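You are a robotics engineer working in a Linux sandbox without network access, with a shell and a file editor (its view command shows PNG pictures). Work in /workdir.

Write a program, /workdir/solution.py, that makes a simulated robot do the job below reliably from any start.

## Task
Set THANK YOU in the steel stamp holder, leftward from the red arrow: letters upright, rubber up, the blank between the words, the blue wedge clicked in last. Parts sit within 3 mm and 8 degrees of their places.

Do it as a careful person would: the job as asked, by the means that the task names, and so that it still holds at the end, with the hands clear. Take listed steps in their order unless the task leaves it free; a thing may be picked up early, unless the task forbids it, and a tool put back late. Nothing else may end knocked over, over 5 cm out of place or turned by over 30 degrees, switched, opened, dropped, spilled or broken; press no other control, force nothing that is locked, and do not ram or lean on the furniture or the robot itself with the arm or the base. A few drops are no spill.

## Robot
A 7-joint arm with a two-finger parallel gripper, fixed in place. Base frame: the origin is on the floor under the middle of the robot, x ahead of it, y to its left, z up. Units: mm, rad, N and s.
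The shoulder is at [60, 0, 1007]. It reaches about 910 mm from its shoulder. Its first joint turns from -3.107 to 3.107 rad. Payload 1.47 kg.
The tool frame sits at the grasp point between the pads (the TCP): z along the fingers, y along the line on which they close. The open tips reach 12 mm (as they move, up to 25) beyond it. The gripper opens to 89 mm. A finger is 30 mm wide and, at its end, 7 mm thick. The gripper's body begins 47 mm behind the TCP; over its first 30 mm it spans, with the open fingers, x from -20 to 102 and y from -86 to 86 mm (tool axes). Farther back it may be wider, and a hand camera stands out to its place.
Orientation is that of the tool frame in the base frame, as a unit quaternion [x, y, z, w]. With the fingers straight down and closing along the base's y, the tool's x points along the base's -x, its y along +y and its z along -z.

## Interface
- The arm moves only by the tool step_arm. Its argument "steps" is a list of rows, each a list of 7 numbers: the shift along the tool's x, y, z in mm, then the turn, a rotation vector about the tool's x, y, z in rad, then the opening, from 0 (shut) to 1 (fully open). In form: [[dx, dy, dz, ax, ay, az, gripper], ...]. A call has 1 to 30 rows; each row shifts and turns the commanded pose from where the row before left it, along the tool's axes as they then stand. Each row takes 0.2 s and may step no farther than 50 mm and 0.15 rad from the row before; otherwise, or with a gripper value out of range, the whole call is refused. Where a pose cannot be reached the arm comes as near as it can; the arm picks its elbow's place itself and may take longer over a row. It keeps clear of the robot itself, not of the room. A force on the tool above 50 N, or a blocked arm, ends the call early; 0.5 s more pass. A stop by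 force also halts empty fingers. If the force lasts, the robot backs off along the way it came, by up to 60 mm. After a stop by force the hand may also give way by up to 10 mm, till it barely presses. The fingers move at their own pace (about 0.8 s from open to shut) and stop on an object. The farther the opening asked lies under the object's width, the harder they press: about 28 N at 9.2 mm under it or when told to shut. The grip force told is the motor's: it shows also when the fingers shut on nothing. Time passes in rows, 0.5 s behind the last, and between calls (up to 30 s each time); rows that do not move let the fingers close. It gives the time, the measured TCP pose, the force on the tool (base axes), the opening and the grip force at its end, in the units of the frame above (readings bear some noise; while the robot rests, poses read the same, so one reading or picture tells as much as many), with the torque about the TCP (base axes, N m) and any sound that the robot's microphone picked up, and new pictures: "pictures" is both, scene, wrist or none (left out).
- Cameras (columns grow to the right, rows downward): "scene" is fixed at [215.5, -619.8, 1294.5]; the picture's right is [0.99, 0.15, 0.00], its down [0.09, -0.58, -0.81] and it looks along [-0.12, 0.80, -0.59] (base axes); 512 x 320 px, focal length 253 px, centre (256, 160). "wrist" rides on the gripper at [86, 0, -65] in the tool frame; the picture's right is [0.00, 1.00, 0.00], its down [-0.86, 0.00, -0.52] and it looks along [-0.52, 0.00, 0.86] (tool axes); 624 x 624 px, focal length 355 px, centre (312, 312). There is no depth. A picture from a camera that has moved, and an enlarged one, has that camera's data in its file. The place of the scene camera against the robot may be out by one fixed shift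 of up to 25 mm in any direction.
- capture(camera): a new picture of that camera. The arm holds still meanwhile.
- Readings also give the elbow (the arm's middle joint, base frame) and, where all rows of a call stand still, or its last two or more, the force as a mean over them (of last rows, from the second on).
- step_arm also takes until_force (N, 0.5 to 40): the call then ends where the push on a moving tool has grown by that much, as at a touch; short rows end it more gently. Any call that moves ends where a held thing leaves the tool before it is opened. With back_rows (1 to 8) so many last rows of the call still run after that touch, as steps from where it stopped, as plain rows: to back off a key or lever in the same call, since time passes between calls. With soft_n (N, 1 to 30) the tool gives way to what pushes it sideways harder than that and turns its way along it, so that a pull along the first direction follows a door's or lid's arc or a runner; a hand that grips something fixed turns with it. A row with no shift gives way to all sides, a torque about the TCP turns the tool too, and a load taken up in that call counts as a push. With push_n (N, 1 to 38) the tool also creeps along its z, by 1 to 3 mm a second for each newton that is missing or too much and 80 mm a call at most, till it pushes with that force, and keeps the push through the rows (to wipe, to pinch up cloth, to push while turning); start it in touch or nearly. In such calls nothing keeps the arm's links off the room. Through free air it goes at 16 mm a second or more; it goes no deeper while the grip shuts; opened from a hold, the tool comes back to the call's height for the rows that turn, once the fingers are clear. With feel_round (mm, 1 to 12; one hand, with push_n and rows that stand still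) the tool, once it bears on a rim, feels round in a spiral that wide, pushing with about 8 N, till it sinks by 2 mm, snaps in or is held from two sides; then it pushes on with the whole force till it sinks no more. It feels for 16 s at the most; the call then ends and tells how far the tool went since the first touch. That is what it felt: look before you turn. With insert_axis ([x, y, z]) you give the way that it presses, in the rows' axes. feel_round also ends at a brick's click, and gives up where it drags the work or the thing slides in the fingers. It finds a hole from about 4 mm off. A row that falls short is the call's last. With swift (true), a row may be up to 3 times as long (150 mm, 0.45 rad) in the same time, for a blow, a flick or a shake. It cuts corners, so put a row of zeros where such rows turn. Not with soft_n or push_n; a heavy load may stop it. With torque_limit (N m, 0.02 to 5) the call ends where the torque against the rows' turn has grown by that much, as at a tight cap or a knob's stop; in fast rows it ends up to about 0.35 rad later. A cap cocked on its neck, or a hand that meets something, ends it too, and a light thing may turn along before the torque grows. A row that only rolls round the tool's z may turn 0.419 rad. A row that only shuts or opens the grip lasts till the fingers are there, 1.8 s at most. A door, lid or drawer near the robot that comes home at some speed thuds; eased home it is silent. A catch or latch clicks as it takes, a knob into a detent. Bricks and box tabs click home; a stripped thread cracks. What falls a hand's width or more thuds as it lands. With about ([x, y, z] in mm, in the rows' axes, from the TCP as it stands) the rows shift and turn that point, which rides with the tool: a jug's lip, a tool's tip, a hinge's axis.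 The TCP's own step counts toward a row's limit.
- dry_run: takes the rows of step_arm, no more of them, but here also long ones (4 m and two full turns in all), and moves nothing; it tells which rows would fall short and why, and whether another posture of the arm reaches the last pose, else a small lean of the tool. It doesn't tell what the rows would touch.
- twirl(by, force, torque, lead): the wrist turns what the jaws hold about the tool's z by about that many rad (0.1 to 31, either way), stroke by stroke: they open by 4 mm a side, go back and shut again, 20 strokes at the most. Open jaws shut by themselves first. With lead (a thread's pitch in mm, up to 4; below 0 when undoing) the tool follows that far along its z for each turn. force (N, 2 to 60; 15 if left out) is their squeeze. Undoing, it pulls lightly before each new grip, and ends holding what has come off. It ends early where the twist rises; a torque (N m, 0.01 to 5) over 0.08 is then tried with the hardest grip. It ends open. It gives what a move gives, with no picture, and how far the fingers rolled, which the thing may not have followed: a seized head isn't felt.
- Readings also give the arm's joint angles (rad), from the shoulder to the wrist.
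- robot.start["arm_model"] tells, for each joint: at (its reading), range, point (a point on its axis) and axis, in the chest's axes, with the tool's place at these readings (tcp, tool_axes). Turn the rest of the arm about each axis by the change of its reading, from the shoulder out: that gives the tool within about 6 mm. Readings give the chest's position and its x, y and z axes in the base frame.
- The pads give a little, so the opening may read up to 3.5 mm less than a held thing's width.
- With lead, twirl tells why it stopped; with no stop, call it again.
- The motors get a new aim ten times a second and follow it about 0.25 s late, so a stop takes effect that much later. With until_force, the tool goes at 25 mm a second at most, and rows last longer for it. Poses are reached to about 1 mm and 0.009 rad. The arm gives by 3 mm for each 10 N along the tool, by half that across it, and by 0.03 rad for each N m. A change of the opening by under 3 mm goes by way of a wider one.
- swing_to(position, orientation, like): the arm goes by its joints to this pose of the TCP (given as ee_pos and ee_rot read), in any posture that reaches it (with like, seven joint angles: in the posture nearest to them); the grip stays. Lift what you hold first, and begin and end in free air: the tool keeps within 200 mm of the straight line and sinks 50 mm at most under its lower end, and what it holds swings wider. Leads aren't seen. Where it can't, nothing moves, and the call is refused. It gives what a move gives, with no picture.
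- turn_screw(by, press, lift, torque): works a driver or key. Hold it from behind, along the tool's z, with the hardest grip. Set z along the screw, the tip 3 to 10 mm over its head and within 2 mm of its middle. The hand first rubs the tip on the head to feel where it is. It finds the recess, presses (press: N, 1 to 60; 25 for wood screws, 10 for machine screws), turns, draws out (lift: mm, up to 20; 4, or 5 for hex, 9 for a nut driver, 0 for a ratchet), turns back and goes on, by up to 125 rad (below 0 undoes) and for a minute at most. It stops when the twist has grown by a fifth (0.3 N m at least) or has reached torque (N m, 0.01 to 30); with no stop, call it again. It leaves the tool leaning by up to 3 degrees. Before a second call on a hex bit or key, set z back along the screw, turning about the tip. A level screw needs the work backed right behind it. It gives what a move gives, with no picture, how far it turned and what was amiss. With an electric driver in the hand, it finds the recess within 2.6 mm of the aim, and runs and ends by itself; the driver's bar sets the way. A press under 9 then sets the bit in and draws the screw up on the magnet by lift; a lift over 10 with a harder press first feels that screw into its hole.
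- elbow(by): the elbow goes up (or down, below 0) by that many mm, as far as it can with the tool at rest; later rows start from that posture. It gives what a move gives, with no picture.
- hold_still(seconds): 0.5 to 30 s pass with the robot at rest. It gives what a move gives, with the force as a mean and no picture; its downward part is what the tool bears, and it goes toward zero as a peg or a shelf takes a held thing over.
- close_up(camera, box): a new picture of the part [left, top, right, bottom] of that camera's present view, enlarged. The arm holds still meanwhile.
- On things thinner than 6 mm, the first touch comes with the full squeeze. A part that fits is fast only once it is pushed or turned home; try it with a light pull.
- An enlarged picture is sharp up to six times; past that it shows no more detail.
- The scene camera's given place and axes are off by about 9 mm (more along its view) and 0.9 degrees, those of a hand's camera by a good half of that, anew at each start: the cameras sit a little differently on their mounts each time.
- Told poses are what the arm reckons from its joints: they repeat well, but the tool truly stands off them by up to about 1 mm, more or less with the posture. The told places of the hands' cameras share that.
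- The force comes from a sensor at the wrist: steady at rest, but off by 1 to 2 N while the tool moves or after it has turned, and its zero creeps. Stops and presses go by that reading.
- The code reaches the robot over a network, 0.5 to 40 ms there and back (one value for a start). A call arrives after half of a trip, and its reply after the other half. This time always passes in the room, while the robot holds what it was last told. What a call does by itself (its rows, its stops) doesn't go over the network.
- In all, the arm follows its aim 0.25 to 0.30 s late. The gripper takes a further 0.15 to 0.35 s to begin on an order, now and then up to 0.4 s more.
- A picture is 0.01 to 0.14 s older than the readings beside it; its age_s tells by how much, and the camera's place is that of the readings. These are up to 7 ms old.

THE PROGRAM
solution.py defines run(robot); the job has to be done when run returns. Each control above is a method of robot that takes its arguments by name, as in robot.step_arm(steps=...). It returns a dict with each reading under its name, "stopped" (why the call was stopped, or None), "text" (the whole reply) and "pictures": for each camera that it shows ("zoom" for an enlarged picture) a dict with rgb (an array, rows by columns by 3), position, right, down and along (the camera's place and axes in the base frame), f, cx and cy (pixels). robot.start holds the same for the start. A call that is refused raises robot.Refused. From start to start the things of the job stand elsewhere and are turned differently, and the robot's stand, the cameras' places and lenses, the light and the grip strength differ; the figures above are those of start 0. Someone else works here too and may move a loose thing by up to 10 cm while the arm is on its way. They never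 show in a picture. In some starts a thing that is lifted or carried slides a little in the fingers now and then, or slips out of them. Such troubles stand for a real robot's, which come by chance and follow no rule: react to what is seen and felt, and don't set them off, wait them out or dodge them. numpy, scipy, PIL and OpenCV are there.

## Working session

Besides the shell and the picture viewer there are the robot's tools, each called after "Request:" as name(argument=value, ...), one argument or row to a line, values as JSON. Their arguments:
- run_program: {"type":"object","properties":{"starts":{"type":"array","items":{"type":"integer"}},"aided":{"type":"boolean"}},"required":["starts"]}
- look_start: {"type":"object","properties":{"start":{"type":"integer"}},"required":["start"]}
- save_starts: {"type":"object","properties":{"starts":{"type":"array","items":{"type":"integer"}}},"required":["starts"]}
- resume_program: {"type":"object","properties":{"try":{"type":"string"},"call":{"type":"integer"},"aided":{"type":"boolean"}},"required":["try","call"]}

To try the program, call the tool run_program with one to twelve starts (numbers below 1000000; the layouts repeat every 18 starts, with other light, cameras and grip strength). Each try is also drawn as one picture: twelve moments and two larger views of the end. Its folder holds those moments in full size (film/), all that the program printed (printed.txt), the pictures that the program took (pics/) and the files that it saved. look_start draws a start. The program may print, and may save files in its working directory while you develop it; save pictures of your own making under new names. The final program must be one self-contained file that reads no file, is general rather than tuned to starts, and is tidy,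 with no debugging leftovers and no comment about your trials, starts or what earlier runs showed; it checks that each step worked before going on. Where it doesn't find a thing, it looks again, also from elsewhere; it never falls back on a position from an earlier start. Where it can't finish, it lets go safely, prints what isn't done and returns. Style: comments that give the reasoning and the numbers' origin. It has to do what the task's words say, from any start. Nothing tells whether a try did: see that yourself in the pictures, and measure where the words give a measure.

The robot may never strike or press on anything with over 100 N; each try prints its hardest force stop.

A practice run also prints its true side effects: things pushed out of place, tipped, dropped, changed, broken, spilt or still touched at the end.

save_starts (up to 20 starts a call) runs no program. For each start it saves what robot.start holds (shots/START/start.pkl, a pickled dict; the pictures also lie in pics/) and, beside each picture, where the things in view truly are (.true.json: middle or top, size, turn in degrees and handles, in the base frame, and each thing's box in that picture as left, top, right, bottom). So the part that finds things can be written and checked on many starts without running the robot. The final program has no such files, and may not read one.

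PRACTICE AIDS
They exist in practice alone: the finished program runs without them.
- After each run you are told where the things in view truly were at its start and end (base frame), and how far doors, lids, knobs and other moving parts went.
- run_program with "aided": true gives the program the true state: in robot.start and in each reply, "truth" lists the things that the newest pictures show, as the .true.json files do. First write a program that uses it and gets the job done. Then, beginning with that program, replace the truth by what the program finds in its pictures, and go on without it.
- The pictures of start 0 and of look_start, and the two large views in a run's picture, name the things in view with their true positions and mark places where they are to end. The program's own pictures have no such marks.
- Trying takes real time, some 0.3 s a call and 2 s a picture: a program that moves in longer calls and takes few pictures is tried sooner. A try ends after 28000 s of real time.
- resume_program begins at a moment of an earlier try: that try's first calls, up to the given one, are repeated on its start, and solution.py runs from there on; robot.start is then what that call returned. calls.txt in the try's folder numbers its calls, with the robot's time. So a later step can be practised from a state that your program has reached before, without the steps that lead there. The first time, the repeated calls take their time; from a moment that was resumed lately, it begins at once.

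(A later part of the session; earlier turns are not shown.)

View /workdir/runs/063_start141/film.png

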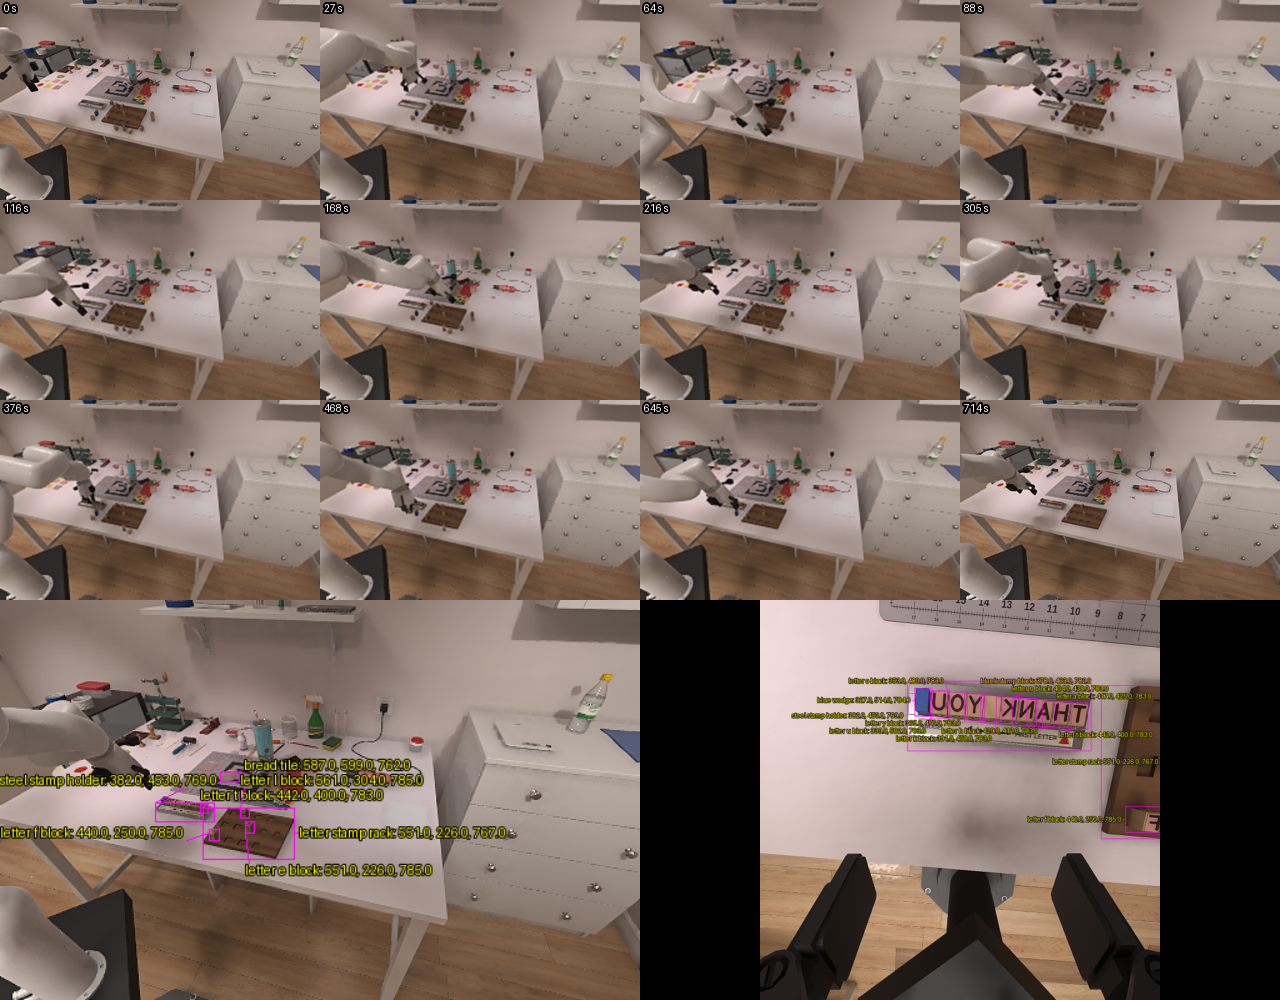

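Request:
run_program(
  starts=[142,143,144,145,146,147],
)

```text
start 142: the program ran to its end; ended at 1439 s after 670 calls; force stops 1, the hardest at 50 N; side effects: none; picture: runs/064_start142/film.png
truly, at the start (base frame, mm): letter t block middle [720.0, -2.0, 777.0], turned 120.0 degrees; letter h block middle [666.0, 200.0, 785.0], turned -45.0 degrees; letter a block middle [430.0, 200.0, 777.0], turned -26.0 degrees; letter n block middle [475.0, 110.0, 777.0], turned -177.0 degrees; letter k block middle [656.0, 122.0, 786.0], turned -135.0 degrees; blank stamp block middle [533.0, 75.0, 776.0], turned 100.0 degrees; letter y block middle [410.0, 291.0, 777.0], turned 54.0 degrees; letter o block middle [645.0, -29.0, 777.0], turned 143.0 degrees; letter u block middle [554.0, 300.0, 777.0], turned -168.0 degrees; blue wedge middle [782.0, 32.0, 778.0], turned 4.0 degrees; steel stamp holder middle [452.0, 382.0, 769.0], turned -45.0 degrees; letter f block middle [510.0, 180.0, 785.0], turned -45.0 degrees
truly, at the end (base frame, mm): letter t block middle [513.0, 329.0, 783.0], turned -45.0 degrees; letter h block middle [500.0, 341.0, 783.0], turned -45.0 degrees; letter a block middle [487.0, 354.0, 783.0], turned -45.0 degrees; letter n block middle [475.0, 367.0, 783.0], turned 135.0 degrees; letter k block middle [462.0, 380.0, 783.0], turned -45.0 degrees; blank stamp block middle [449.0, 393.0, 782.0], turned -45.0 degrees; letter y block middle [436.0, 405.0, 783.0], turned -45.0 degrees; letter o block middle [424.0, 418.0, 783.0], turned -45.0 degrees; letter u block middle [411.0, 431.0, 783.0], turned -45.0 degrees; blue wedge middle [398.0, 444.0, 784.0], turned -45.0 degrees; steel stamp holder middle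 [452.0, 382.0, 769.0], turned -45.0 degrees; letter f block middle [513.0, 181.0, 785.0], turned -45.0 degrees; letter l block middle [634.0, 235.0, 785.0], turned -45.0 degrees; letter e block middle [624.0, 157.0, 785.0], turned -45.0 degrees; letter stamp rack middle [624.0, 158.0, 767.0], turned -45.0 degrees; grey craft mat middle [707.0, 495.0, 761.0], turned -45.0 degrees
truly, parts that move: inner tile bottom flap turns from 180 (shut) to 0 (open) degrees: 12.1 at the start, 12.1 to 12.1 on the way, 12.1 at the end; inner tile left flap turns from 180 (shut) to 0 (open) degrees: 16.1 at the start, 16.1 to 16.1 on the way, 16.1 at the end; outer tile bottom flap turns from 180 (shut) to 0 (open) degrees: 10.1 at the start, 10.1 to 10.1 on the way, 10.1 at the end
Looking again: K was jammed in the rack.
THANK YOU is set and the wedge has clicked in.

start 143: the program ran to its end; ended at 762 s after 508 calls; force stops 0; side effects: none; picture: runs/064_start143/film.png
truly, at the start (base frame, mm): letter t block middle [350.0, 97.0, 777.0], turned 180.0 degrees; letter h block middle [741.0, 12.0, 777.0], turned -53.0 degrees; letter a block middle [681.0, 28.0, 777.0], turned 136.0 degrees; letter n block middle [472.0, 76.0, 785.0], turned -45.0 degrees; letter k block middle [616.0, -17.0, 777.0], turned -38.0 degrees; blank stamp block middle [482.0, 154.0, 784.0], turned -45.0 degrees; letter y block middle [345.0, 260.0, 777.0], turned -60.0 degrees; letter o block middle [492.0, 232.0, 785.0], turned -45.0 degrees; letter u block middle [485.0, -21.0, 777.0], turned -177.0 degrees; blue wedge middle [584.0, 52.0, 786.0], turned -45.0 degrees; letter f block middle [404.0, 144.0, 785.0], turned -45.0 degrees; letter e block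 middle [516.0, 120.0, 785.0], turned -45.0 degrees; letter stamp rack middle [516.0, 120.0, 767.0], turned -45.0 degrees; letter l block middle [526.0, 198.0, 785.0], turned -45.0 degrees
truly, at the end (base frame, mm): letter t block middle [407.0, 293.0, 783.0], turned -45.0 degrees; letter h block middle [394.0, 306.0, 783.0], turned -45.0 degrees; letter a block middle [381.0, 319.0, 783.0], turned -45.0 degrees; letter n block middle [369.0, 332.0, 783.0], turned 135.0 degrees; letter k block middle [356.0, 344.0, 783.0], turned -45.0 degrees; blank stamp block middle [343.0, 357.0, 782.0], turned 135.0 degrees; letter y block middle [330.0, 370.0, 783.0], turned -45.0 degrees; letter o block middle [318.0, 382.0, 783.0], turned 135.0 degrees; letter u block middle [305.0, 395.0, 783.0], turned -45.0 degrees; blue wedge middle [292.0, 408.0, 784.0], turned 135.0 degrees; steel stamp holder middle [347.0, 346.0, 769.0], turned -45.0 degrees; letter f block middle [404.0, 144.0, 785.0], turned -45.0 degrees; letter l block middle [526.0, 198.0, 785.0], turned -45.0 degrees; letter e block middle [516.0, 120.0, 785.0], turned -45.0 degrees; letter stamp rack middle [516.0, 120.0, 767.0], turned -45.0 degrees; bread tile middle [552.0, 492.0, 762.0], turned -46.0 degrees
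truly, parts that move: inner tile bottom flap turns from 180 (shut) to 0 (open) degrees: 12.1 at the start, 12.1 to 12.1 on the way, 12.1 at the end; inner tile left flap turns from 180 (shut) to 0 (open) degrees: 16.1 at the start, 16.1 to 16.1 on the way, 16.1 at the end; outer tile bottom flap turns from 180 (shut) to 0 (open) degrees: 10.1 at the start, 10.1 to 10.1 on the way, 10.1 at the end
THANK YOU is set and the wedge has clicked in.

start 144: the program ran to its end; ended at 768 s after 516 calls; force stops 0; side effects: none; picture: runs/064_start144/film.png
truly, at the start (base frame, mm): letter t block middle [514.0, 37.0, 777.0], turned 134.0 degrees; letter h block middle [594.0, -19.0, 777.0], turned -66.0 degrees; letter a block middle [452.0, 71.0, 777.0], turned 176.0 degrees; letter n block middle [581.0, 33.0, 777.0], turned 76.0 degrees; letter k block middle [599.0, 238.0, 785.0], turned -45.0 degrees; blank stamp block middle [282.0, 323.0, 776.0], turned 116.0 degrees; letter y block middle [310.0, 241.0, 777.0], turned 154.0 degrees; letter o block middle [497.0, 340.0, 785.0], turned -45.0 degrees; letter u block middle [417.0, 121.0, 777.0], turned -79.0 degrees; blue wedge middle [640.0, 59.0, 778.0], turned -167.0 degrees; steel stamp holder middle [346.0, 417.0, 769.0], turned -45.0 degrees; letter f block middle [410.0, 252.0, 785.0], turned -45.0 degrees
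truly, at the end (base frame, mm): letter t block middle [407.0, 364.0, 783.0], turned -45.0 degrees; letter h block middle [394.0, 377.0, 783.0], turned 135.0 degrees; letter a block middle [381.0, 390.0, 783.0], turned -45.0 degrees; letter n block middle [368.0, 402.0, 783.0], turned 135.0 degrees; letter k block middle [356.0, 415.0, 783.0], turned -45.0 degrees; blank stamp block middle [343.0, 428.0, 782.0], turned -45.0 degrees; letter y block middle [330.0, 440.0, 783.0], turned -45.0 degrees; letter o block middle [318.0, 453.0, 783.0], turned -45.0 degrees; letter u block middle [305.0, 466.0, 783.0], turned -45.0 degrees; blue wedge middle [292.0, 479.0, 784.0], turned -45.0 degrees; steel stamp holder middle [346.0, 417.0, 769.0], turned -45.0 degrees; letter f block middle [410.0, 252.0, 785.0], turned -45.0 degrees; letter l block middle [531.0, 306.0, 785.0], turned -45.0 degrees; letter e block middle [521.0, 228.0, 785.0], turned -45.0 degrees; letter stamp rack middle [521.0, 228.0, 767.0], turned -45.0 degrees; bread tile middle [551.0, 563.0, 762.0], turned -46.0 degrees
truly, parts that move: inner tile bottom flap turns from 180 (shut) to 0 (open) degrees: 12.1 at the start, 12.1 to 12.1 on the way, 12.1 at the end; inner tile left flap turns from 180 (shut) to 0 (open) degrees: 16.1 at the start, 16.1 to 16.1 on the way, 16.1 at the end; outer tile bottom flap turns from 180 (shut) to 0 (open) degrees: 10.1 at the start, 10.1 to 10.1 on the way, 10.1 at the end
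THANK YOU is set and the wedge has clicked in.

start 145: the program ran to its end; ended at 741 s after 496 calls; force stops 0; side effects: none; picture: runs/064_start145/film.png
truly, at the start (base frame, mm): letter t block middle [617.0, 101.0, 777.0], turned 126.0 degrees; letter h block middle [346.0, 349.0, 777.0], turned -21.0 degrees; letter a block middle [506.0, 155.0, 777.0], turned 67.0 degrees; letter n block middle [464.0, 203.0, 777.0], turned -132.0 degrees; letter k block middle [450.0, 249.0, 777.0], turned 90.0 degrees; blank stamp block middle [553.0, 296.0, 784.0], turned -45.0 degrees; letter y block middle [562.0, 109.0, 777.0], turned -144.0 degrees; letter o block middle [521.0, 397.0, 777.0], turned -50.0 degrees; letter u block middle [727.0, 203.0, 777.0], turned -65.0 degrees; blue wedge middle [712.0, 115.0, 778.0], turned -151.0 degrees; letter f block middle [475.0, 286.0, 785.0], turned -45.0 degrees; letter e block middle [587.0, 262.0, 785.0], turned -45.0 degrees; letter stamp rack middle [587.0, 262.0, 767.0], turned -45.0 degrees; letter l block middle [597.0, 340.0, 785.0], turned -45.0 degrees
truly, at the end (base frame, mm): letter t block middle [477.0, 435.0, 783.0], turned -45.0 degrees; letter h block middle [464.0, 448.0, 783.0], turned 135.0 degrees; letter a block middle [452.0, 460.0, 783.0], turned -45.0 degrees; letter n block middle [439.0, 473.0, 783.0], turned 135.0 degrees; letter k block middle [426.0, 486.0, 783.0], turned -45.0 degrees; blank stamp block middle [413.0, 498.0, 782.0], turned 135.0 degrees; letter y block middle [401.0, 511.0, 783.0], turned -45.0 degrees; letter o block middle [388.0, 524.0, 783.0], turned -45.0 degrees; letter u block middle [375.0, 536.0, 783.0], turned -45.0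 degrees; blue wedge middle [362.0, 549.0, 784.0], turned -45.0 degrees; steel stamp holder middle [417.0, 488.0, 769.0], turned -45.0 degrees; letter f block middle [475.0, 286.0, 785.0], turned -45.0 degrees; letter l block middle [597.0, 340.0, 785.0], turned -45.0 degrees; letter stamp rack middle [587.0, 262.0, 767.0], turned -45.0 degrees; inner tile bottom flap middle [596.0, 609.0, 763.0], turned to 12.1 degrees (shut 180.0, open 0.0); inner tile left flap middle [598.0, 659.0, 763.0], turned to 16.1 degrees (shut 180.0, open 0.0)
truly, parts that move: inner tile bottom flap turns from 180 (shut) to 0 (open) degrees: 12.1 at the start, 12.1 to 12.1 on the way, 12.1 at the end; inner tile left flap turns from 180 (shut) to 0 (open) degrees: 16.1 at the start, 16.1 to 16.1 on the way, 16.1 at the end; outer tile bottom flap turns from 180 (shut) to 0 (open) degrees: 10.1 at the start, 10.1 to 10.1 on the way, 10.1 at the end; outer tile right flap turns from 180 (shut) to 0 (open) degrees: 14.1 at the start, 14.1 to 14.1 on the way, 14.1 at the end
THANK YOU is set and the wedge has clicked in.

start 146: the program ran to its end; ended at 817 s after 552 calls; force stops 0; side effects: none; picture: runs/064_start146/film.png
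truly, at the start (base frame, mm): letter t block middle [757.0, 35.0, 777.0], turned 81.0 degrees; letter h block middle [367.0, 193.0, 777.0], turned 141.0 degrees; letter a block middle [518.0, 37.0, 777.0], turned -126.0 degrees; letter n block middle [460.0, 211.0, 777.0], turned -91.0 degrees; letter k block middle [536.0, 1.0, 777.0], turned -49.0 degrees; blank stamp block middle [553.0, 154.0, 784.0], turned -45.0 degrees; letter y block middle [588.0, -43.0, 777.0], turned 152.0 degrees; letter o block middle [315.0, 267.0, 777.0], turned 42.0 degrees; letter u block middle [684.0, -62.0, 777.0], turned -109.0 degrees; blue wedge middle [655.0, 53.0, 786.0], turned -45.0 degrees
truly, at the end (base frame, mm): letter t block middle [478.0, 294.0, 783.0], turned -45.0 degrees; letter h block middle [465.0, 306.0, 783.0], turned -45.0 degrees; letter a block middle [452.0, 319.0, 783.0], turned -45.0 degrees; letter n block middle [439.0, 332.0, 783.0], turned -45.0 degrees; letter k block middle [426.0, 344.0, 783.0], turned -45.0 degrees; blank stamp block middle [414.0, 357.0, 782.0], turned 135.0 degrees; letter y block middle [401.0, 370.0, 783.0], turned -45.0 degrees; letter o block middle [388.0, 383.0, 783.0], turned 135.0 degrees; letter u block middle [375.0, 395.0, 783.0], turned -45.0 degrees; blue wedge middle [362.0, 408.0, 784.0], turned 135.0 degrees; steel stamp holder middle [417.0, 347.0, 769.0], turned -45.0 degrees; letter f block middle [475.0, 144.0, 785.0], turned -45.0 degrees; letter l block middle [597.0, 198.0, 785.0], turned -45.0 degrees; inner tile bottom flap middle [596.0, 467.0, 763.0], turned to 12.1 degrees (shut 180.0, open 0.0); letter e block middle [587.0, 120.0, 785.0], turned -45.0 degrees; letter stamp rack middle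 [587.0, 120.0, 767.0], turned -45.0 degrees
truly, parts that move: inner tile bottom flap turns from 180 (shut) to 0 (open) degrees: 12.1 at the start, 12.1 to 12.1 on the way, 12.1 at the end; inner tile left flap turns from 180 (shut) to 0 (open) degrees: 16.1 at the start, 16.1 to 16.1 on the way, 16.1 at the end; outer tile bottom flap turns from 180 (shut) to 0 (open) degrees: 10.1 at the start, 10.1 to 10.1 on the way, 10.1 at the end; inner tile right flap turns from 180 (shut) to 0 (open) degrees: 28.1 at the start, 28.1 to 28.1 on the way, 28.1 at the end
Looking again: a move fell short (stopped in row 2: the held thing left the tool; the commanded pose is now the measured one).
THANK YOU is set and the wedge has clicked in.

start 147: the program ran to its end; ended at 858 s after 572 calls; force stops 0; side effects: none; picture: runs/064_start147/film.png
truly, at the start (base frame, mm): letter t block middle [651.0, -6.0, 777.0], turned 112.0 degrees; letter h block middle [526.0, 77.0, 769.0], turned 143.0 degrees; letter a block middle [550.0, 53.0, 777.0], turned 107.0 degrees; letter n block middle [480.0, 129.0, 777.0], turned -112.0 degrees; letter k block middle [763.0, 43.0, 777.0], turned 112.0 degrees; blank stamp block middle [805.0, 81.0, 776.0], turned 10.0 degrees; letter y block middle [468.0, 279.0, 777.0], turned -87.0 degrees; letter o block middle [829.0, 38.0, 777.0], turned -74.0 degrees; letter u block middle [401.0, 319.0, 777.0], turned -98.0 degrees; blue wedge middle [690.0, 88.0, 786.0], turned -45.0 degrees; steel stamp holder middle [452.0, 382.0, 769.0], turned -45.0 degrees; letter f block middle [510.0, 180.0, 785.0], turned -45.0 degrees; letter l block middle [632.0, 234.0, 785.0], turned -45.0 degrees; inner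 tile bottom flap middle [632.0, 503.0, 763.0], turned to 12.1 degrees (shut 180.0, open 0.0); letter e block middle [622.0, 156.0, 785.0], turned -45.0 degrees
truly, at the end (base frame, mm): letter t block middle [513.0, 329.0, 783.0], turned -45.0 degrees; letter h block middle [500.0, 342.0, 783.0], turned 135.0 degrees; letter a block middle [488.0, 355.0, 783.0], turned -45.0 degrees; letter n block middle [475.0, 367.0, 783.0], turned 135.0 degrees; letter k block middle [462.0, 380.0, 783.0], turned -45.0 degrees; blank stamp block middle [449.0, 393.0, 782.0], turned 135.0 degrees; letter y block middle [437.0, 405.0, 783.0], turned -45.0 degrees; letter o block middle [424.0, 418.0, 783.0], turned -45.0 degrees; letter u block middle [411.0, 431.0, 783.0], turned -45.0 degrees; blue wedge middle [398.0, 444.0, 784.0], turned -45.0 degrees; steel stamp holder middle [453.0, 382.0, 769.0], turned -45.0 degrees; letter f block middle [510.0, 180.0, 785.0], turned -45.0 degrees; letter l block middle [632.0, 234.0, 785.0], turned -45.0 degrees; letter e block middle [622.0, 156.0, 785.0], turned -45.0 degrees; letter stamp rack middle [622.0, 156.0, 767.0], turned -45.0 degrees; bread tile middle [657.0, 528.0, 762.0], turned -46.0 degrees
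truly, parts that move: inner tile bottom flap turns from 180 (shut) to 0 (open) degrees: 12.1 at the start, 12.1 to 12.1 on the way, 12.1 at the end; inner tile left flap turns from 180 (shut) to 0 (open) degrees: 16.1 at the start, 16.1 to 16.1 on the way, 16.1 at the end; outer tile bottom flap turns from 180 (shut) to 0 (open) degrees: 10.1 at the start, 10.1 to 10.1 on the way, 10.1 at the end
THANK YOU is set and the wedge has clicked in.
```

```bash
cd /workdir && for d in runs/064_*; do echo "== $d"; cat $d/printed.txt; done; ls runs/064_start142 runs/064_start142/film; grep -n -i -E "force|stop" runs/064_start142/calls.txt | cut -c1-260 | head -40; head -5 runs/064_start142/calls.txt | cut -c1-300
```

```text
== runs/064_start142
Looking again: K was jammed in the rack.
THANK YOU is set and the wedge has clicked in.
== runs/064_start143
THANK YOU is set and the wedge has clicked in.
== runs/064_start144
THANK YOU is set and the wedge has clicked in.
== runs/064_start145
THANK YOU is set and the wedge has clicked in.
== runs/064_start146
Looking again: a move fell short (stopped in row 2: the held thing left the tool; the commanded pose is now the measured one).
THANK YOU is set and the wedge has clicked in.
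== runs/064_start147
THANK YOU is set and the wedge has clicked in.
runs/064_start142:
calls.txt
film
film.png
pics
printed.txt
solution.py

runs/064_start142/film:
00_0s.png
01_38s.png
02_94s.png
03_147s.png
04_214s.png
05_302s.png
06_479s.png
07_675s.png
08_845s.png
09_998s.png
10_1232s.png
11_1439s.png
1 3.0 s swing_to
2 3.0 s capture
3 5.2 s swing_to
4 6.3 s hold_still
5 6.3 s close_up
```

View /workdir/runs/064_start142/film.png

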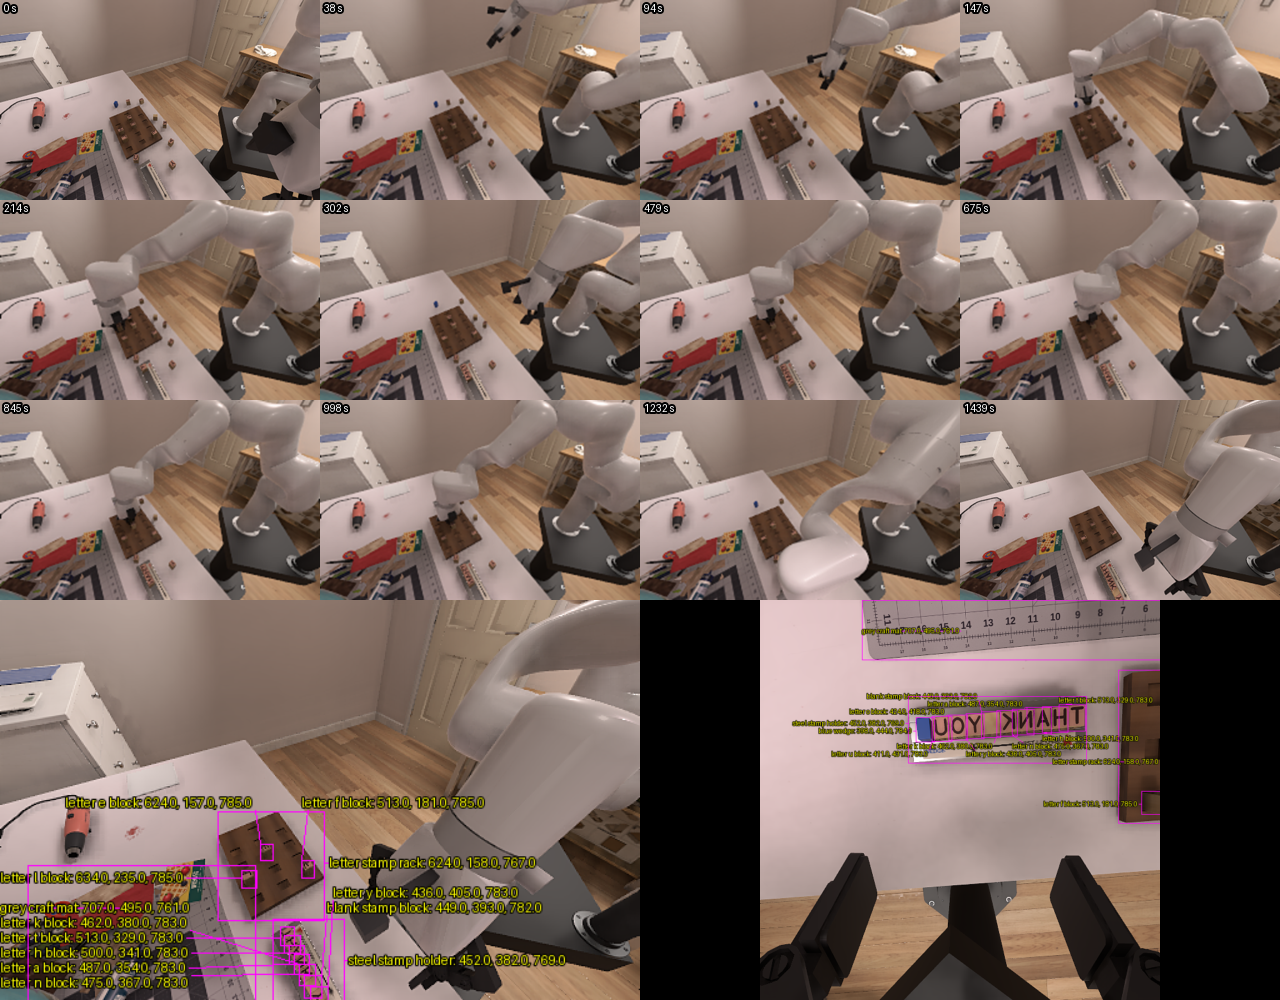

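```bash
cd /workdir && grep -n -i -E "jam|pry|def " solution.py | sed -n 1,200p
```

```text
44:def arc(x, y, rx, ry, start, end):
90:def wrap(angle):
94:def norm(v):
98:def turn(vector):
102:def turn_vector(matrix):
106:def spin(angle):
111:def bearing(v):
115:def level(angle):
119:def grid(*axes):
124:def sheet(xs, ys, z=0.0):
136:    def __matmul__(self, other):
139:    def __getitem__(self, index):
142:    def __call__(self, points):
148:    def inverse(self):
152:    def shifted(self, by):
156:def flat_pose(x):
162:def slight_pose(x):
167:def joint_screws(model, reply):
177:def hand_axes(heading, pitch=0.0):
182:def heading_of(axes):
186:def twist_of(tool):
191:def lean_of(tool):
195:def in_reach(tool):
209:def hand_boxes(opening, stroke=0.0):
232:def climb(score, start, spread, rounds=14, crowd=120):
249:def correlation(samples, pattern):
255:def blur(image, sigma):
263:    def __init__(self, picture, arm):
272:    def pixels(self, points, eye=None):
277:    def point(self, pixels, z):
283:    def scale(self, point):
287:    def sample(self, image, points):
290:    def outline(self, points):
298:    def open(self):
305:    def tint(self):
313:    def colours(self):
331:    def smooth(self):
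337:def ramp(x, zero, one):
341:def lookup(image, pixels):
349:def stroke_distance(points, letter, corner, size):
368:def label_ink():
386:def find_label(view, table_heights):
401:        def holders(x):
405:        def match(x, rows=slice(9, None, 12), columns=slice(12, -12, 9)):
419:def label_marks(view, holder):
440:def vertex(three):
445:def mark_errors(view, marks, holder, eye):
451:def calibrate(sightings, holder):
457:    def errors(x):
468:def refit_holder(view, holder):
474:    def pose(x):
490:    def size(self):
493:    def corners(self, grown=0.0):
496:    def gap(self, points):
503:    def twins(self):
518:def rubber_patterns():
524:def face_judge(view, letter=None):
539:def unhidden(view, others, near=None):
553:    def __init__(self, view, name, near, seen, cover=-np.inf, wood="wood"):
566:    def shaped(self, points):
570:    def rays(self, poses, points):
574:    def facing(self, poses):
579:    def area(self, poses, image):
586:    def edges(self, poses):
603:    def lines(self, poses):
606:    def colour(self, poses):
609:    def __call__(self, poses):
612:    def fill(self, pose, unseen=0.0):
617:    def agrees(self, pose):
623:def settle(judge, pose, shifts, turns, axes=np.eye(3)):
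628:    def poses(guesses):
638:def settle_pair(judges, pose, reach):
646:def flat_guesses(centre, axes, offsets, yaws):
651:def read_letter(views, spot, supports, others):
668:def intrusion(poses, size, others, floor):
678:def fit_box(views, spot, name, others, table):
683:    def solid(*judges):
710:def sort_out_wood(views, box, others):
714:        def rubber_at(end):
737:def sort_out_wedge(views, box, others, table):
748:def refit_held(view, part):
753:    def likely(poses):
765:def peaks(values, points, least):
773:def disc(radius):
777:def find_parts(views, centre, radius, table):
784:    def spots(colour, heights, least, reach):
817:    def __init__(self, holder):
823:    def chart(self, views):
825:        def agreed(images, height):
849:    def measure_room(self, bare):
858:    def read(self, layer, points):
861:    def small_things(self, view):
871:    def find_rack(self, brown):
877:        def share(x, points):
880:        def score(x):
889:    def fixtures(self):
893:    def follow_holder(self, pose):
900:    def obstacles(self, part=None):
903:    def supports(self, point):
913:    def cover(self, point):
917:    def way_inward(self, point):
922:    def free_patches(self, things):
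936:    def place(self, name):
942:    def part(self, name):
948:    def offset(self, name):
952:    def is_set(self, name):
964:PRY_STROKE = 0.3        # how far the hand tips to pry a letter out of its pocket
978:def clearance(tools, width, opening, things, table_z):
995:def grasps(part, table, tight=False):
1030:def transfers(part, ways, goals, table, final=False):
1051:def prying_grasp(part, table):
1062:        pivot, axes = top - 26 * way * level(heading), hand_axes(heading, way * np.linspace(0, PRY_STROKE, 6))
1067:        raise Setback(f"there is no room to pry {part.name} out")
1071:def row_obstacles(name, table, part=None):
1077:def uprightness(part, pose=None):
1083:def resting_poses(part, patch):
1089:def advance(part, table):
1101:def clear_away(part, table, tight=False):
1109:def next_transfers(part, table):
1141:    def __init__(self, robot):
1152:    def note(self, reply):
1159:    def trued(self, told):
1163:    def path(self, start, goal, stride, turn_stride=0.125):
1176:    def rows(self, poses):
1180:    def follow(self, poses, **options):
1196:    def approach(self, goal, stride=40.0, **options):
1200:    def move(self, goal, stride=40.0):
1206:    def feel(self, goal, force, stride=1.5):
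1210:    def fly(self, goal):
1230:    def set_opening(self, opening):
1234:    def weigh(self):
1239:    def tip_over(self, corner, angle):
1247:    def can_pass(self, goals):
1254:    def picture(self):
1257:    def close_up(self, points):
1269:def aimed(eye, heading, pitch):
1275:def above(tool, height):
1289:    def __init__(self, robot):
1298:    def look_out(self, places, z):
1306:    def find_holder(self):
1316:    def calibrate_on(self, holder):
1346:    def sight_holder(self, view):
1359:    def survey(self):
1386:    def inspect(self, point):
1388:        def blanks():
1398:    def look_around(self, point, radius, apart):
1422:    def carried(self):
1426:    def look_in_hand(self):
1435:    def take(self, move):
1465:            self.pry(part)
1466:            raise Setback(f"{part.name} was jammed in the rack")
1474:    def leave_edge(self):
1483:    def shut_on(self, part, widths):
1493:    def lift_off_rack(self, tare):
1506:    def pry(self, part):
1507:        """Draw out a letter that is jammed crosswise in its pocket, as a claw hammer draws a nail.
1513:        start, corner = prying_grasp(part, self.table)
1526:                # A jammed letter resists with about 0.3 N m; single readings stray by 0.1.
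1527:                if lean_of(arm.tool) > PRY_STROKE or len(torques) > 8 and np.mean(torques[-4:]) < 0.07:
1533:    def carry(self, goal):
1551:    def release(self):
1555:    def withdraw(self):
1564:    def rise(self, height):
1572:    def set_down(self, wished=None):
1576:        def end():
1604:    def line_up(self, move):
1612:        def home():
1632:    def insert(self, move):
1639:        def at(along, across, up):
1666:    def push_to_row(self, home, beyond):
1678:    def press_wedge(self):
1696:    def free_hand(self):
1707:    def let_go(self):
1719:    def undone(self):
1723:    def step(self):
1746:    def work(self):
1768:def run(robot):
```

```bash
cd /workdir && sed -n 1135,1266p solution.py; sed -n 1420,1535p solution.py; sed -n 1051,1069p solution.py
```

```text
    """Moves, the grip and pictures.

    Rows count from the commanded pose, which is never told and which the tool misses by a scatter
    of about 0.5 mm.  So `aim` follows the rows sent and is drawn part of the way to each reading.
    """

    def __init__(self, robot):
        self.robot = robot
        self.mount = slight_pose(np.zeros(6))   # where the camera truly sits, seen from its told place
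        self.offsets = np.zeros(7)              # how far each joint truly stands beyond its reading
        self.white = None                       # the table's colour in this camera
        self.grip = 1.0
        self.latched = False                    # the wedge snaps as its catch takes, and pops as it comes out
        self.note(robot.start)
        self.aim = self.tool
        self.first_view = View(robot.start["pictures"]["wrist"], self)

    def note(self, reply):
        self.reply, self.screws = reply, joint_screws(self.robot.start["arm_model"], reply)
        self.tool = self.trued(Pose(np.array(reply["ee_pos"], float), Rotation.from_quat(reply["ee_rot"]).as_matrix()))
        self.opening = float(reply["grip_width"])
        for sound in re.findall("snap|click|pop", " ".join(re.findall("heard.*", reply["text"]))):
            self.latched = sound != "pop"

    def trued(self, told):
        """A told pose on the hand, corrected for the joints' offsets in the present posture."""
        return slight_pose(self.offsets @ self.screws) @ told

    def path(self, start, goal, stride, turn_stride=0.125):
        """Poses along the straight line, turning the way round that the last joint allows."""
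        twist = -self.reply["joint angles"][6] if start is self.aim else 0.0
        near = bearing(start.p - SHOULDER)
        far = near + wrap(bearing(goal.p - SHOULDER) - near)
        swing = far + wrap(heading_of(goal.R) - far) - near - twist - wrap(heading_of(start.R) - near - twist)
        lean = turn_vector((spin(swing) @ start.R).T @ goal.R)
        count = int(np.ceil(max(norm(goal.p - start.p) / stride, np.hypot(swing, norm(lean)) / turn_stride, 1)))
        # Long moves begin and end with half a row, to spare what is held a jolt.
        shares = np.r_[np.arange(0.5, count), count] if count > 2 and stride > 6 else np.arange(count) + 1
        return [Pose(start.p + s * (goal.p - start.p), spin(s * swing) @ start.R @ turn(s * lean))
                for s in shares / count]

    def rows(self, poses):
        steps = [a.inverse @ b for a, b in zip([self.aim, *poses], poses)]
        return [[*step.p.tolist(), *turn_vector(step.R).tolist(), self.grip] for step in steps]

    def follow(self, poses, **options):
        """Go through the poses, a row for each; returns why that was stopped, or None."""
        for first in range(0, len(poses), 30):
            batch = poses[first:first + 30]
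            self.note(self.robot.step_arm(steps=self.rows(batch), pictures="none", **options))
            start, goal = self.aim, batch[-1]
            miss = turn_vector(goal.R.T @ self.tool.R)
            axes = goal.R @ turn(0.25 * miss) if norm(miss) < 0.02 else self.tool.R
            if self.reply["stopped"] or "out of reach" in self.reply["text"]:
                self.aim = Pose(self.tool.p, axes)
                return self.reply["stopped"] or "out of reach"
            # An error in the aim's axes adds to that of its place with the length of the move.
            trust = 0.4 if norm(goal.p - start.p) < 100 and norm(self.tool.p - goal.p) < 2 else 0.8
            self.aim = Pose(goal.p + trust * (self.tool.p - goal.p), axes)
        return None

    def approach(self, goal, stride=40.0, **options):
        """Go straight toward the goal as far as the arm gets; returns why it fell short, or None."""
        return self.follow(self.path(self.aim, goal, stride), **options)

    def move(self, goal, stride=40.0):
        """Go straight there through free air."""
        trouble = self.approach(goal, stride)
        if trouble or norm(self.tool.p - goal.p) > 6:
            raise Setback(f"a move fell short ({trouble})")

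    def feel(self, goal, force, stride=1.5):
        """Go toward the goal until the push has grown by this force; tells whether it was stopped."""
        return self.approach(goal, stride, until_force=force) is not None

    def fly(self, goal):
        """Go there by the joints, high above the table.

        Straight moves let the elbow drift out sideways; this also brings it back up, with the arm
        in one upright plane.
        """
        toward = float(bearing(goal.p - SHOULDER))
        like = [toward, 0.2, 0.0, 1.9, 0.0, 0.9, float(wrap(toward - heading_of(goal.R)))]
        try:
            self.note(self.robot.swing_to(position=goal.p.tolist(), like=like,
                                          orientation=Rotation.from_matrix(goal.R).as_quat().tolist()))
        except self.robot.Refused as refusal:
            if not self.can_pass([goal]):
                raise Setback("the arm finds no way") from refusal
            return self.move(goal)
        self.aim = self.trued(goal)
        if self.reply["stopped"] or norm(self.tool.p - self.aim.p) > 6:
            self.aim = self.tool
            raise Setback(f"a swing fell short ({self.reply['stopped']})")

    def set_opening(self, opening):
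        self.grip = float(np.clip(opening / FULL_OPENING, 0, 1))
        self.follow([self.aim] * 2)

    def weigh(self):
        """The downward force on the tool at rest."""
        self.follow([self.aim] * 4)
        return -self.reply["wrist_force"][2]

    def tip_over(self, corner, angle):
        """Bear down on this point of the hand and pitch about it for 6 s; gives the torque met, in N m."""
        self.note(self.robot.step_arm(steps=[[0, 0, 0, 0, angle / 30, 0, self.grip]] * 30,
                                      about=corner.tolist(), push_n=6, pictures="none"))
        self.aim = self.tool
        torque = self.reply["ft_torque"] - np.cross(self.tool.R @ corner / 1000, self.reply["wrist_force"])
        return abs(torque @ self.tool.R[:, 1])

    def can_pass(self, goals):
        """Ask the robot whether straight moves get it through these poses."""
        poses = []
        for start, goal in zip([self.aim, *goals], goals):
            poses += self.path(start, goal, 400.0, 0.8)
        return "fall short" not in self.robot.dry_run(steps=self.rows(poses))["text"]

    def picture(self):
        return View(self.robot.capture(camera="wrist")["pictures"]["wrist"], self)

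    def close_up(self, points):
        """An enlarged picture that takes in these points, as far as the camera's view does."""
        pixels = self.first_view.pixels(points, self.tool @ Pose(EYE, EYE_AXES) @ self.mount)
        pixels = np.clip(pixels, 0, PICTURE)
        side = int(np.clip(np.ptp(pixels, axis=0).max(), PICTURE / 6, PICTURE - 2))
        left, top = (int(x) for x in np.clip((pixels.min(0) + pixels.max(0) - side) / 2, 0, PICTURE - side))
        # A picture is up to 0.14 s older than its told place, so the arm has to have come to rest.
        self.note(self.robot.hold_still(seconds=0.5))
        reply = self.robot.close_up(camera="wrist", box=[left, top, left + side, top + side])
        return View(reply["pictures"]["zoom"], self)
                               and old.name not in single and all(new.gap(old.pose.p) > 2 for new in found)]

    def carried(self):
        """The held part, with its pose in the room."""
        return replace(self.held, pose=self.arm.tool @ self.held.pose)

    def look_in_hand(self):
        arm, part = self.arm, self.carried()
        view = arm.close_up(part.corners(9))
        pose = refit_held(view, part)
        if not pose:
            raise Setback(f"{part.name} is not seen in the hand")
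        self.held = replace(part, pose=arm.tool.inverse @ pose)

    # ------------------------------------------------------------------------------ handling
    def take(self, move):
        arm, part = self.arm, move.part
        self.just_seen = None
        arm.fly(above(move.tool, 130))
        arm.grip = move.opening / FULL_OPENING
        arm.move(move.tool.shifted(55 * UP))

        # A last look, as the part may have been moved meanwhile.
        view = arm.close_up(part.corners(12))
        nearer = [other for other in self.table.parts
                  if norm(other.pose.p - view.eye.p) < norm(part.pose.p - view.eye.p)]
        judge = BoxJudge(view, part.name, part.pose.p, unhidden(view, nearer, part.pose.p),
                         self.table.cover(part.pose.p), "shaded wood")
        pose, _ = settle(judge, part.pose, [1.5, 1.5, 0], [0, 0, 0.05])
        if judge.fill(pose, unseen=1) < 0.55 or norm(pose.p - part.pose.p) > 5:
            raise Setback(f"{part.name} is not where it was")

        # This look is from half as far as the pair from above, and from the very posture of the grasp.
        tool = move.tool.shifted(0.75 * (pose.p - part.pose.p))
        if arm.feel(tool, 5, stride=4) and norm(arm.tool.p - tool.p) > 2:
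            raise Setback(f"the hand met something on its way down to {part.name}")
        in_rack = self.table.rack and self.table.rack.gap(part.pose.p) < 0
        tare = arm.weigh() if in_rack else 0.0
        # Lying half hidden, a block's 18 and 22 mm sides are easily mistaken; the fingers tell them apart.
        doubtful = part.name in ("block", "blank") and not move.final and move.width in part.size[:2]
        width = self.shut_on(part, part.size[:2] if doubtful else [move.width])
        axes = part.pose.R @ spin(np.pi / 2 * (width != move.width))
        grip = arm.tool.inverse(part.pose.p + tool.p - move.tool.p)
        self.held = replace(part, pose=Pose(grip * [1, 0, 1], move.tool.R.T @ axes))
        if in_rack and not self.lift_off_rack(tare):
            self.pry(part)
            raise Setback(f"{part.name} was jammed in the rack")
        if not in_rack and arm.feel(tool.shifted(15 * UP), 7, stride=3):
            self.release()
            raise Setback(f"{part.name} did not come up freely")
        self.table.parts.remove(part)
        arm.move(tool.shifted(CARRY * UP), stride=20)
        self.leave_edge()

    def leave_edge(self):
        """Bring the held part well over the table, as far as the arm reaches: on the floor it would be lost."""
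        arm, way = self.arm, self.table.way_inward(self.carried().pose.p)
        for share in (1, 0.7, 0.4):
            goal = arm.aim.shifted(share * way)
            if share * norm(way) > 20 and in_reach(goal) and arm.can_pass([goal]):
                arm.move(goal, stride=30)
                return

    def shut_on(self, part, widths):
        """Shut the fingers; returns at which of these widths they stopped, within the pads' give of 3.5 mm."""
        arm, before = self.arm, self.arm.opening
        arm.set_opening(0)
        width = min(widths, key=lambda width: abs(arm.opening - width))
        if abs(arm.opening - width) > 3.5:
            arm.set_opening(before)
            raise Setback(f"the fingers did not shut on {part.name} as they should")
        return width

    def lift_off_rack(self, tare):
        """Tells whether the held part comes up alone; if the rack comes too, it is set back and let go.

        It is weighed at several heights, as the pads may slide a good way before they bear the rack.
        """
        arm, start = self.arm, self.arm.aim
        for height in (10, 20, 30, 40):
            if arm.feel(start.shifted(height * UP), 14, stride=3) or arm.weigh() > tare + RACK_SHARE:
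                arm.feel(start, 7)
                self.release()
                return False
        return True

    def pry(self, part):
        """Draw out a letter that is jammed crosswise in its pocket, as a claw hammer draws a nail.

        The rack stands loose, so the fingertips' corners hold it down while the hand tips over them.
        Under all the pull that the pads can give, the letter yields by only 0.4 mm a minute.
        """
        arm = self.arm
        start, corner = prying_grasp(part, self.table)
        self.withdraw()
        arm.fly(above(start, 130))
        arm.set_opening(part.size[0] + 10)
        for _ in range(6):
            arm.move(start.shifted(40 * UP), stride=20)
            if arm.feel(start.shifted(UP), 5, stride=3) and norm(arm.tool.p - start.p) > 5:
                raise Setback(f"the hand met something on its way down to {part.name}")
            tare, torques = arm.weigh(), []
            self.shut_on(part, part.size[:1])
            self.held = replace(part, pose=start.inverse @ part.pose)
            for step in [0.04] + [0.003] * 90:      # the first step brings the corners down on the rack
                torques.append(arm.tip_over(corner, -step * np.sign(corner[0])))
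                # A jammed letter resists with about 0.3 N m; single readings stray by 0.1.
                if lean_of(arm.tool) > PRY_STROKE or len(torques) > 8 and np.mean(torques[-4:]) < 0.07:
                    break
            if self.lift_off_rack(tare):
                self.table.parts.remove(part)
                return

    def carry(self, goal):
        """Move the held part there, level; a leaning hand turns by way of the upright."""
        arm = self.arm
def prying_grasp(part, table):
    """An upright grasp with the fingertips on the rack, and the tips' corner over which the hand can tip.

    It tips toward a wall that pinches the letter, so that this cannot tip along.  The corner is 26
    from the letter's middle; the rack reaches 29 or more beyond any pocket's.
    """
    top = np.r_[part.pose.p[:2], table.z + SIZES["rack"][2]]
    things = [thing for thing in table.obstacles(part) if thing is not table.rack]
    options = []
    for side, way in grid([1, -1], [1, -1]):
        heading, corner = bearing(part.pose.R[:, 0]) + side * np.pi / 2, np.array([-15 * way, 0, TIP])
        pivot, axes = top - 26 * way * level(heading), hand_axes(heading, way * np.linspace(0, PRY_STROKE, 6))
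        tools = Pose(pivot - axes @ corner, axes)
        if in_reach(tools).all() and clearance(tools, part.size[0], part.size[0] + 10, things, table.z).min() > 0:
            options.append((table.rack.gap(pivot) + 10 * abs(twist_of(tools[0])), tools[0], corner))
    if not options:
        raise Setback(f"there is no room to pry {part.name} out")
    return min(options, key=lambda option: option[0])[1:]
```

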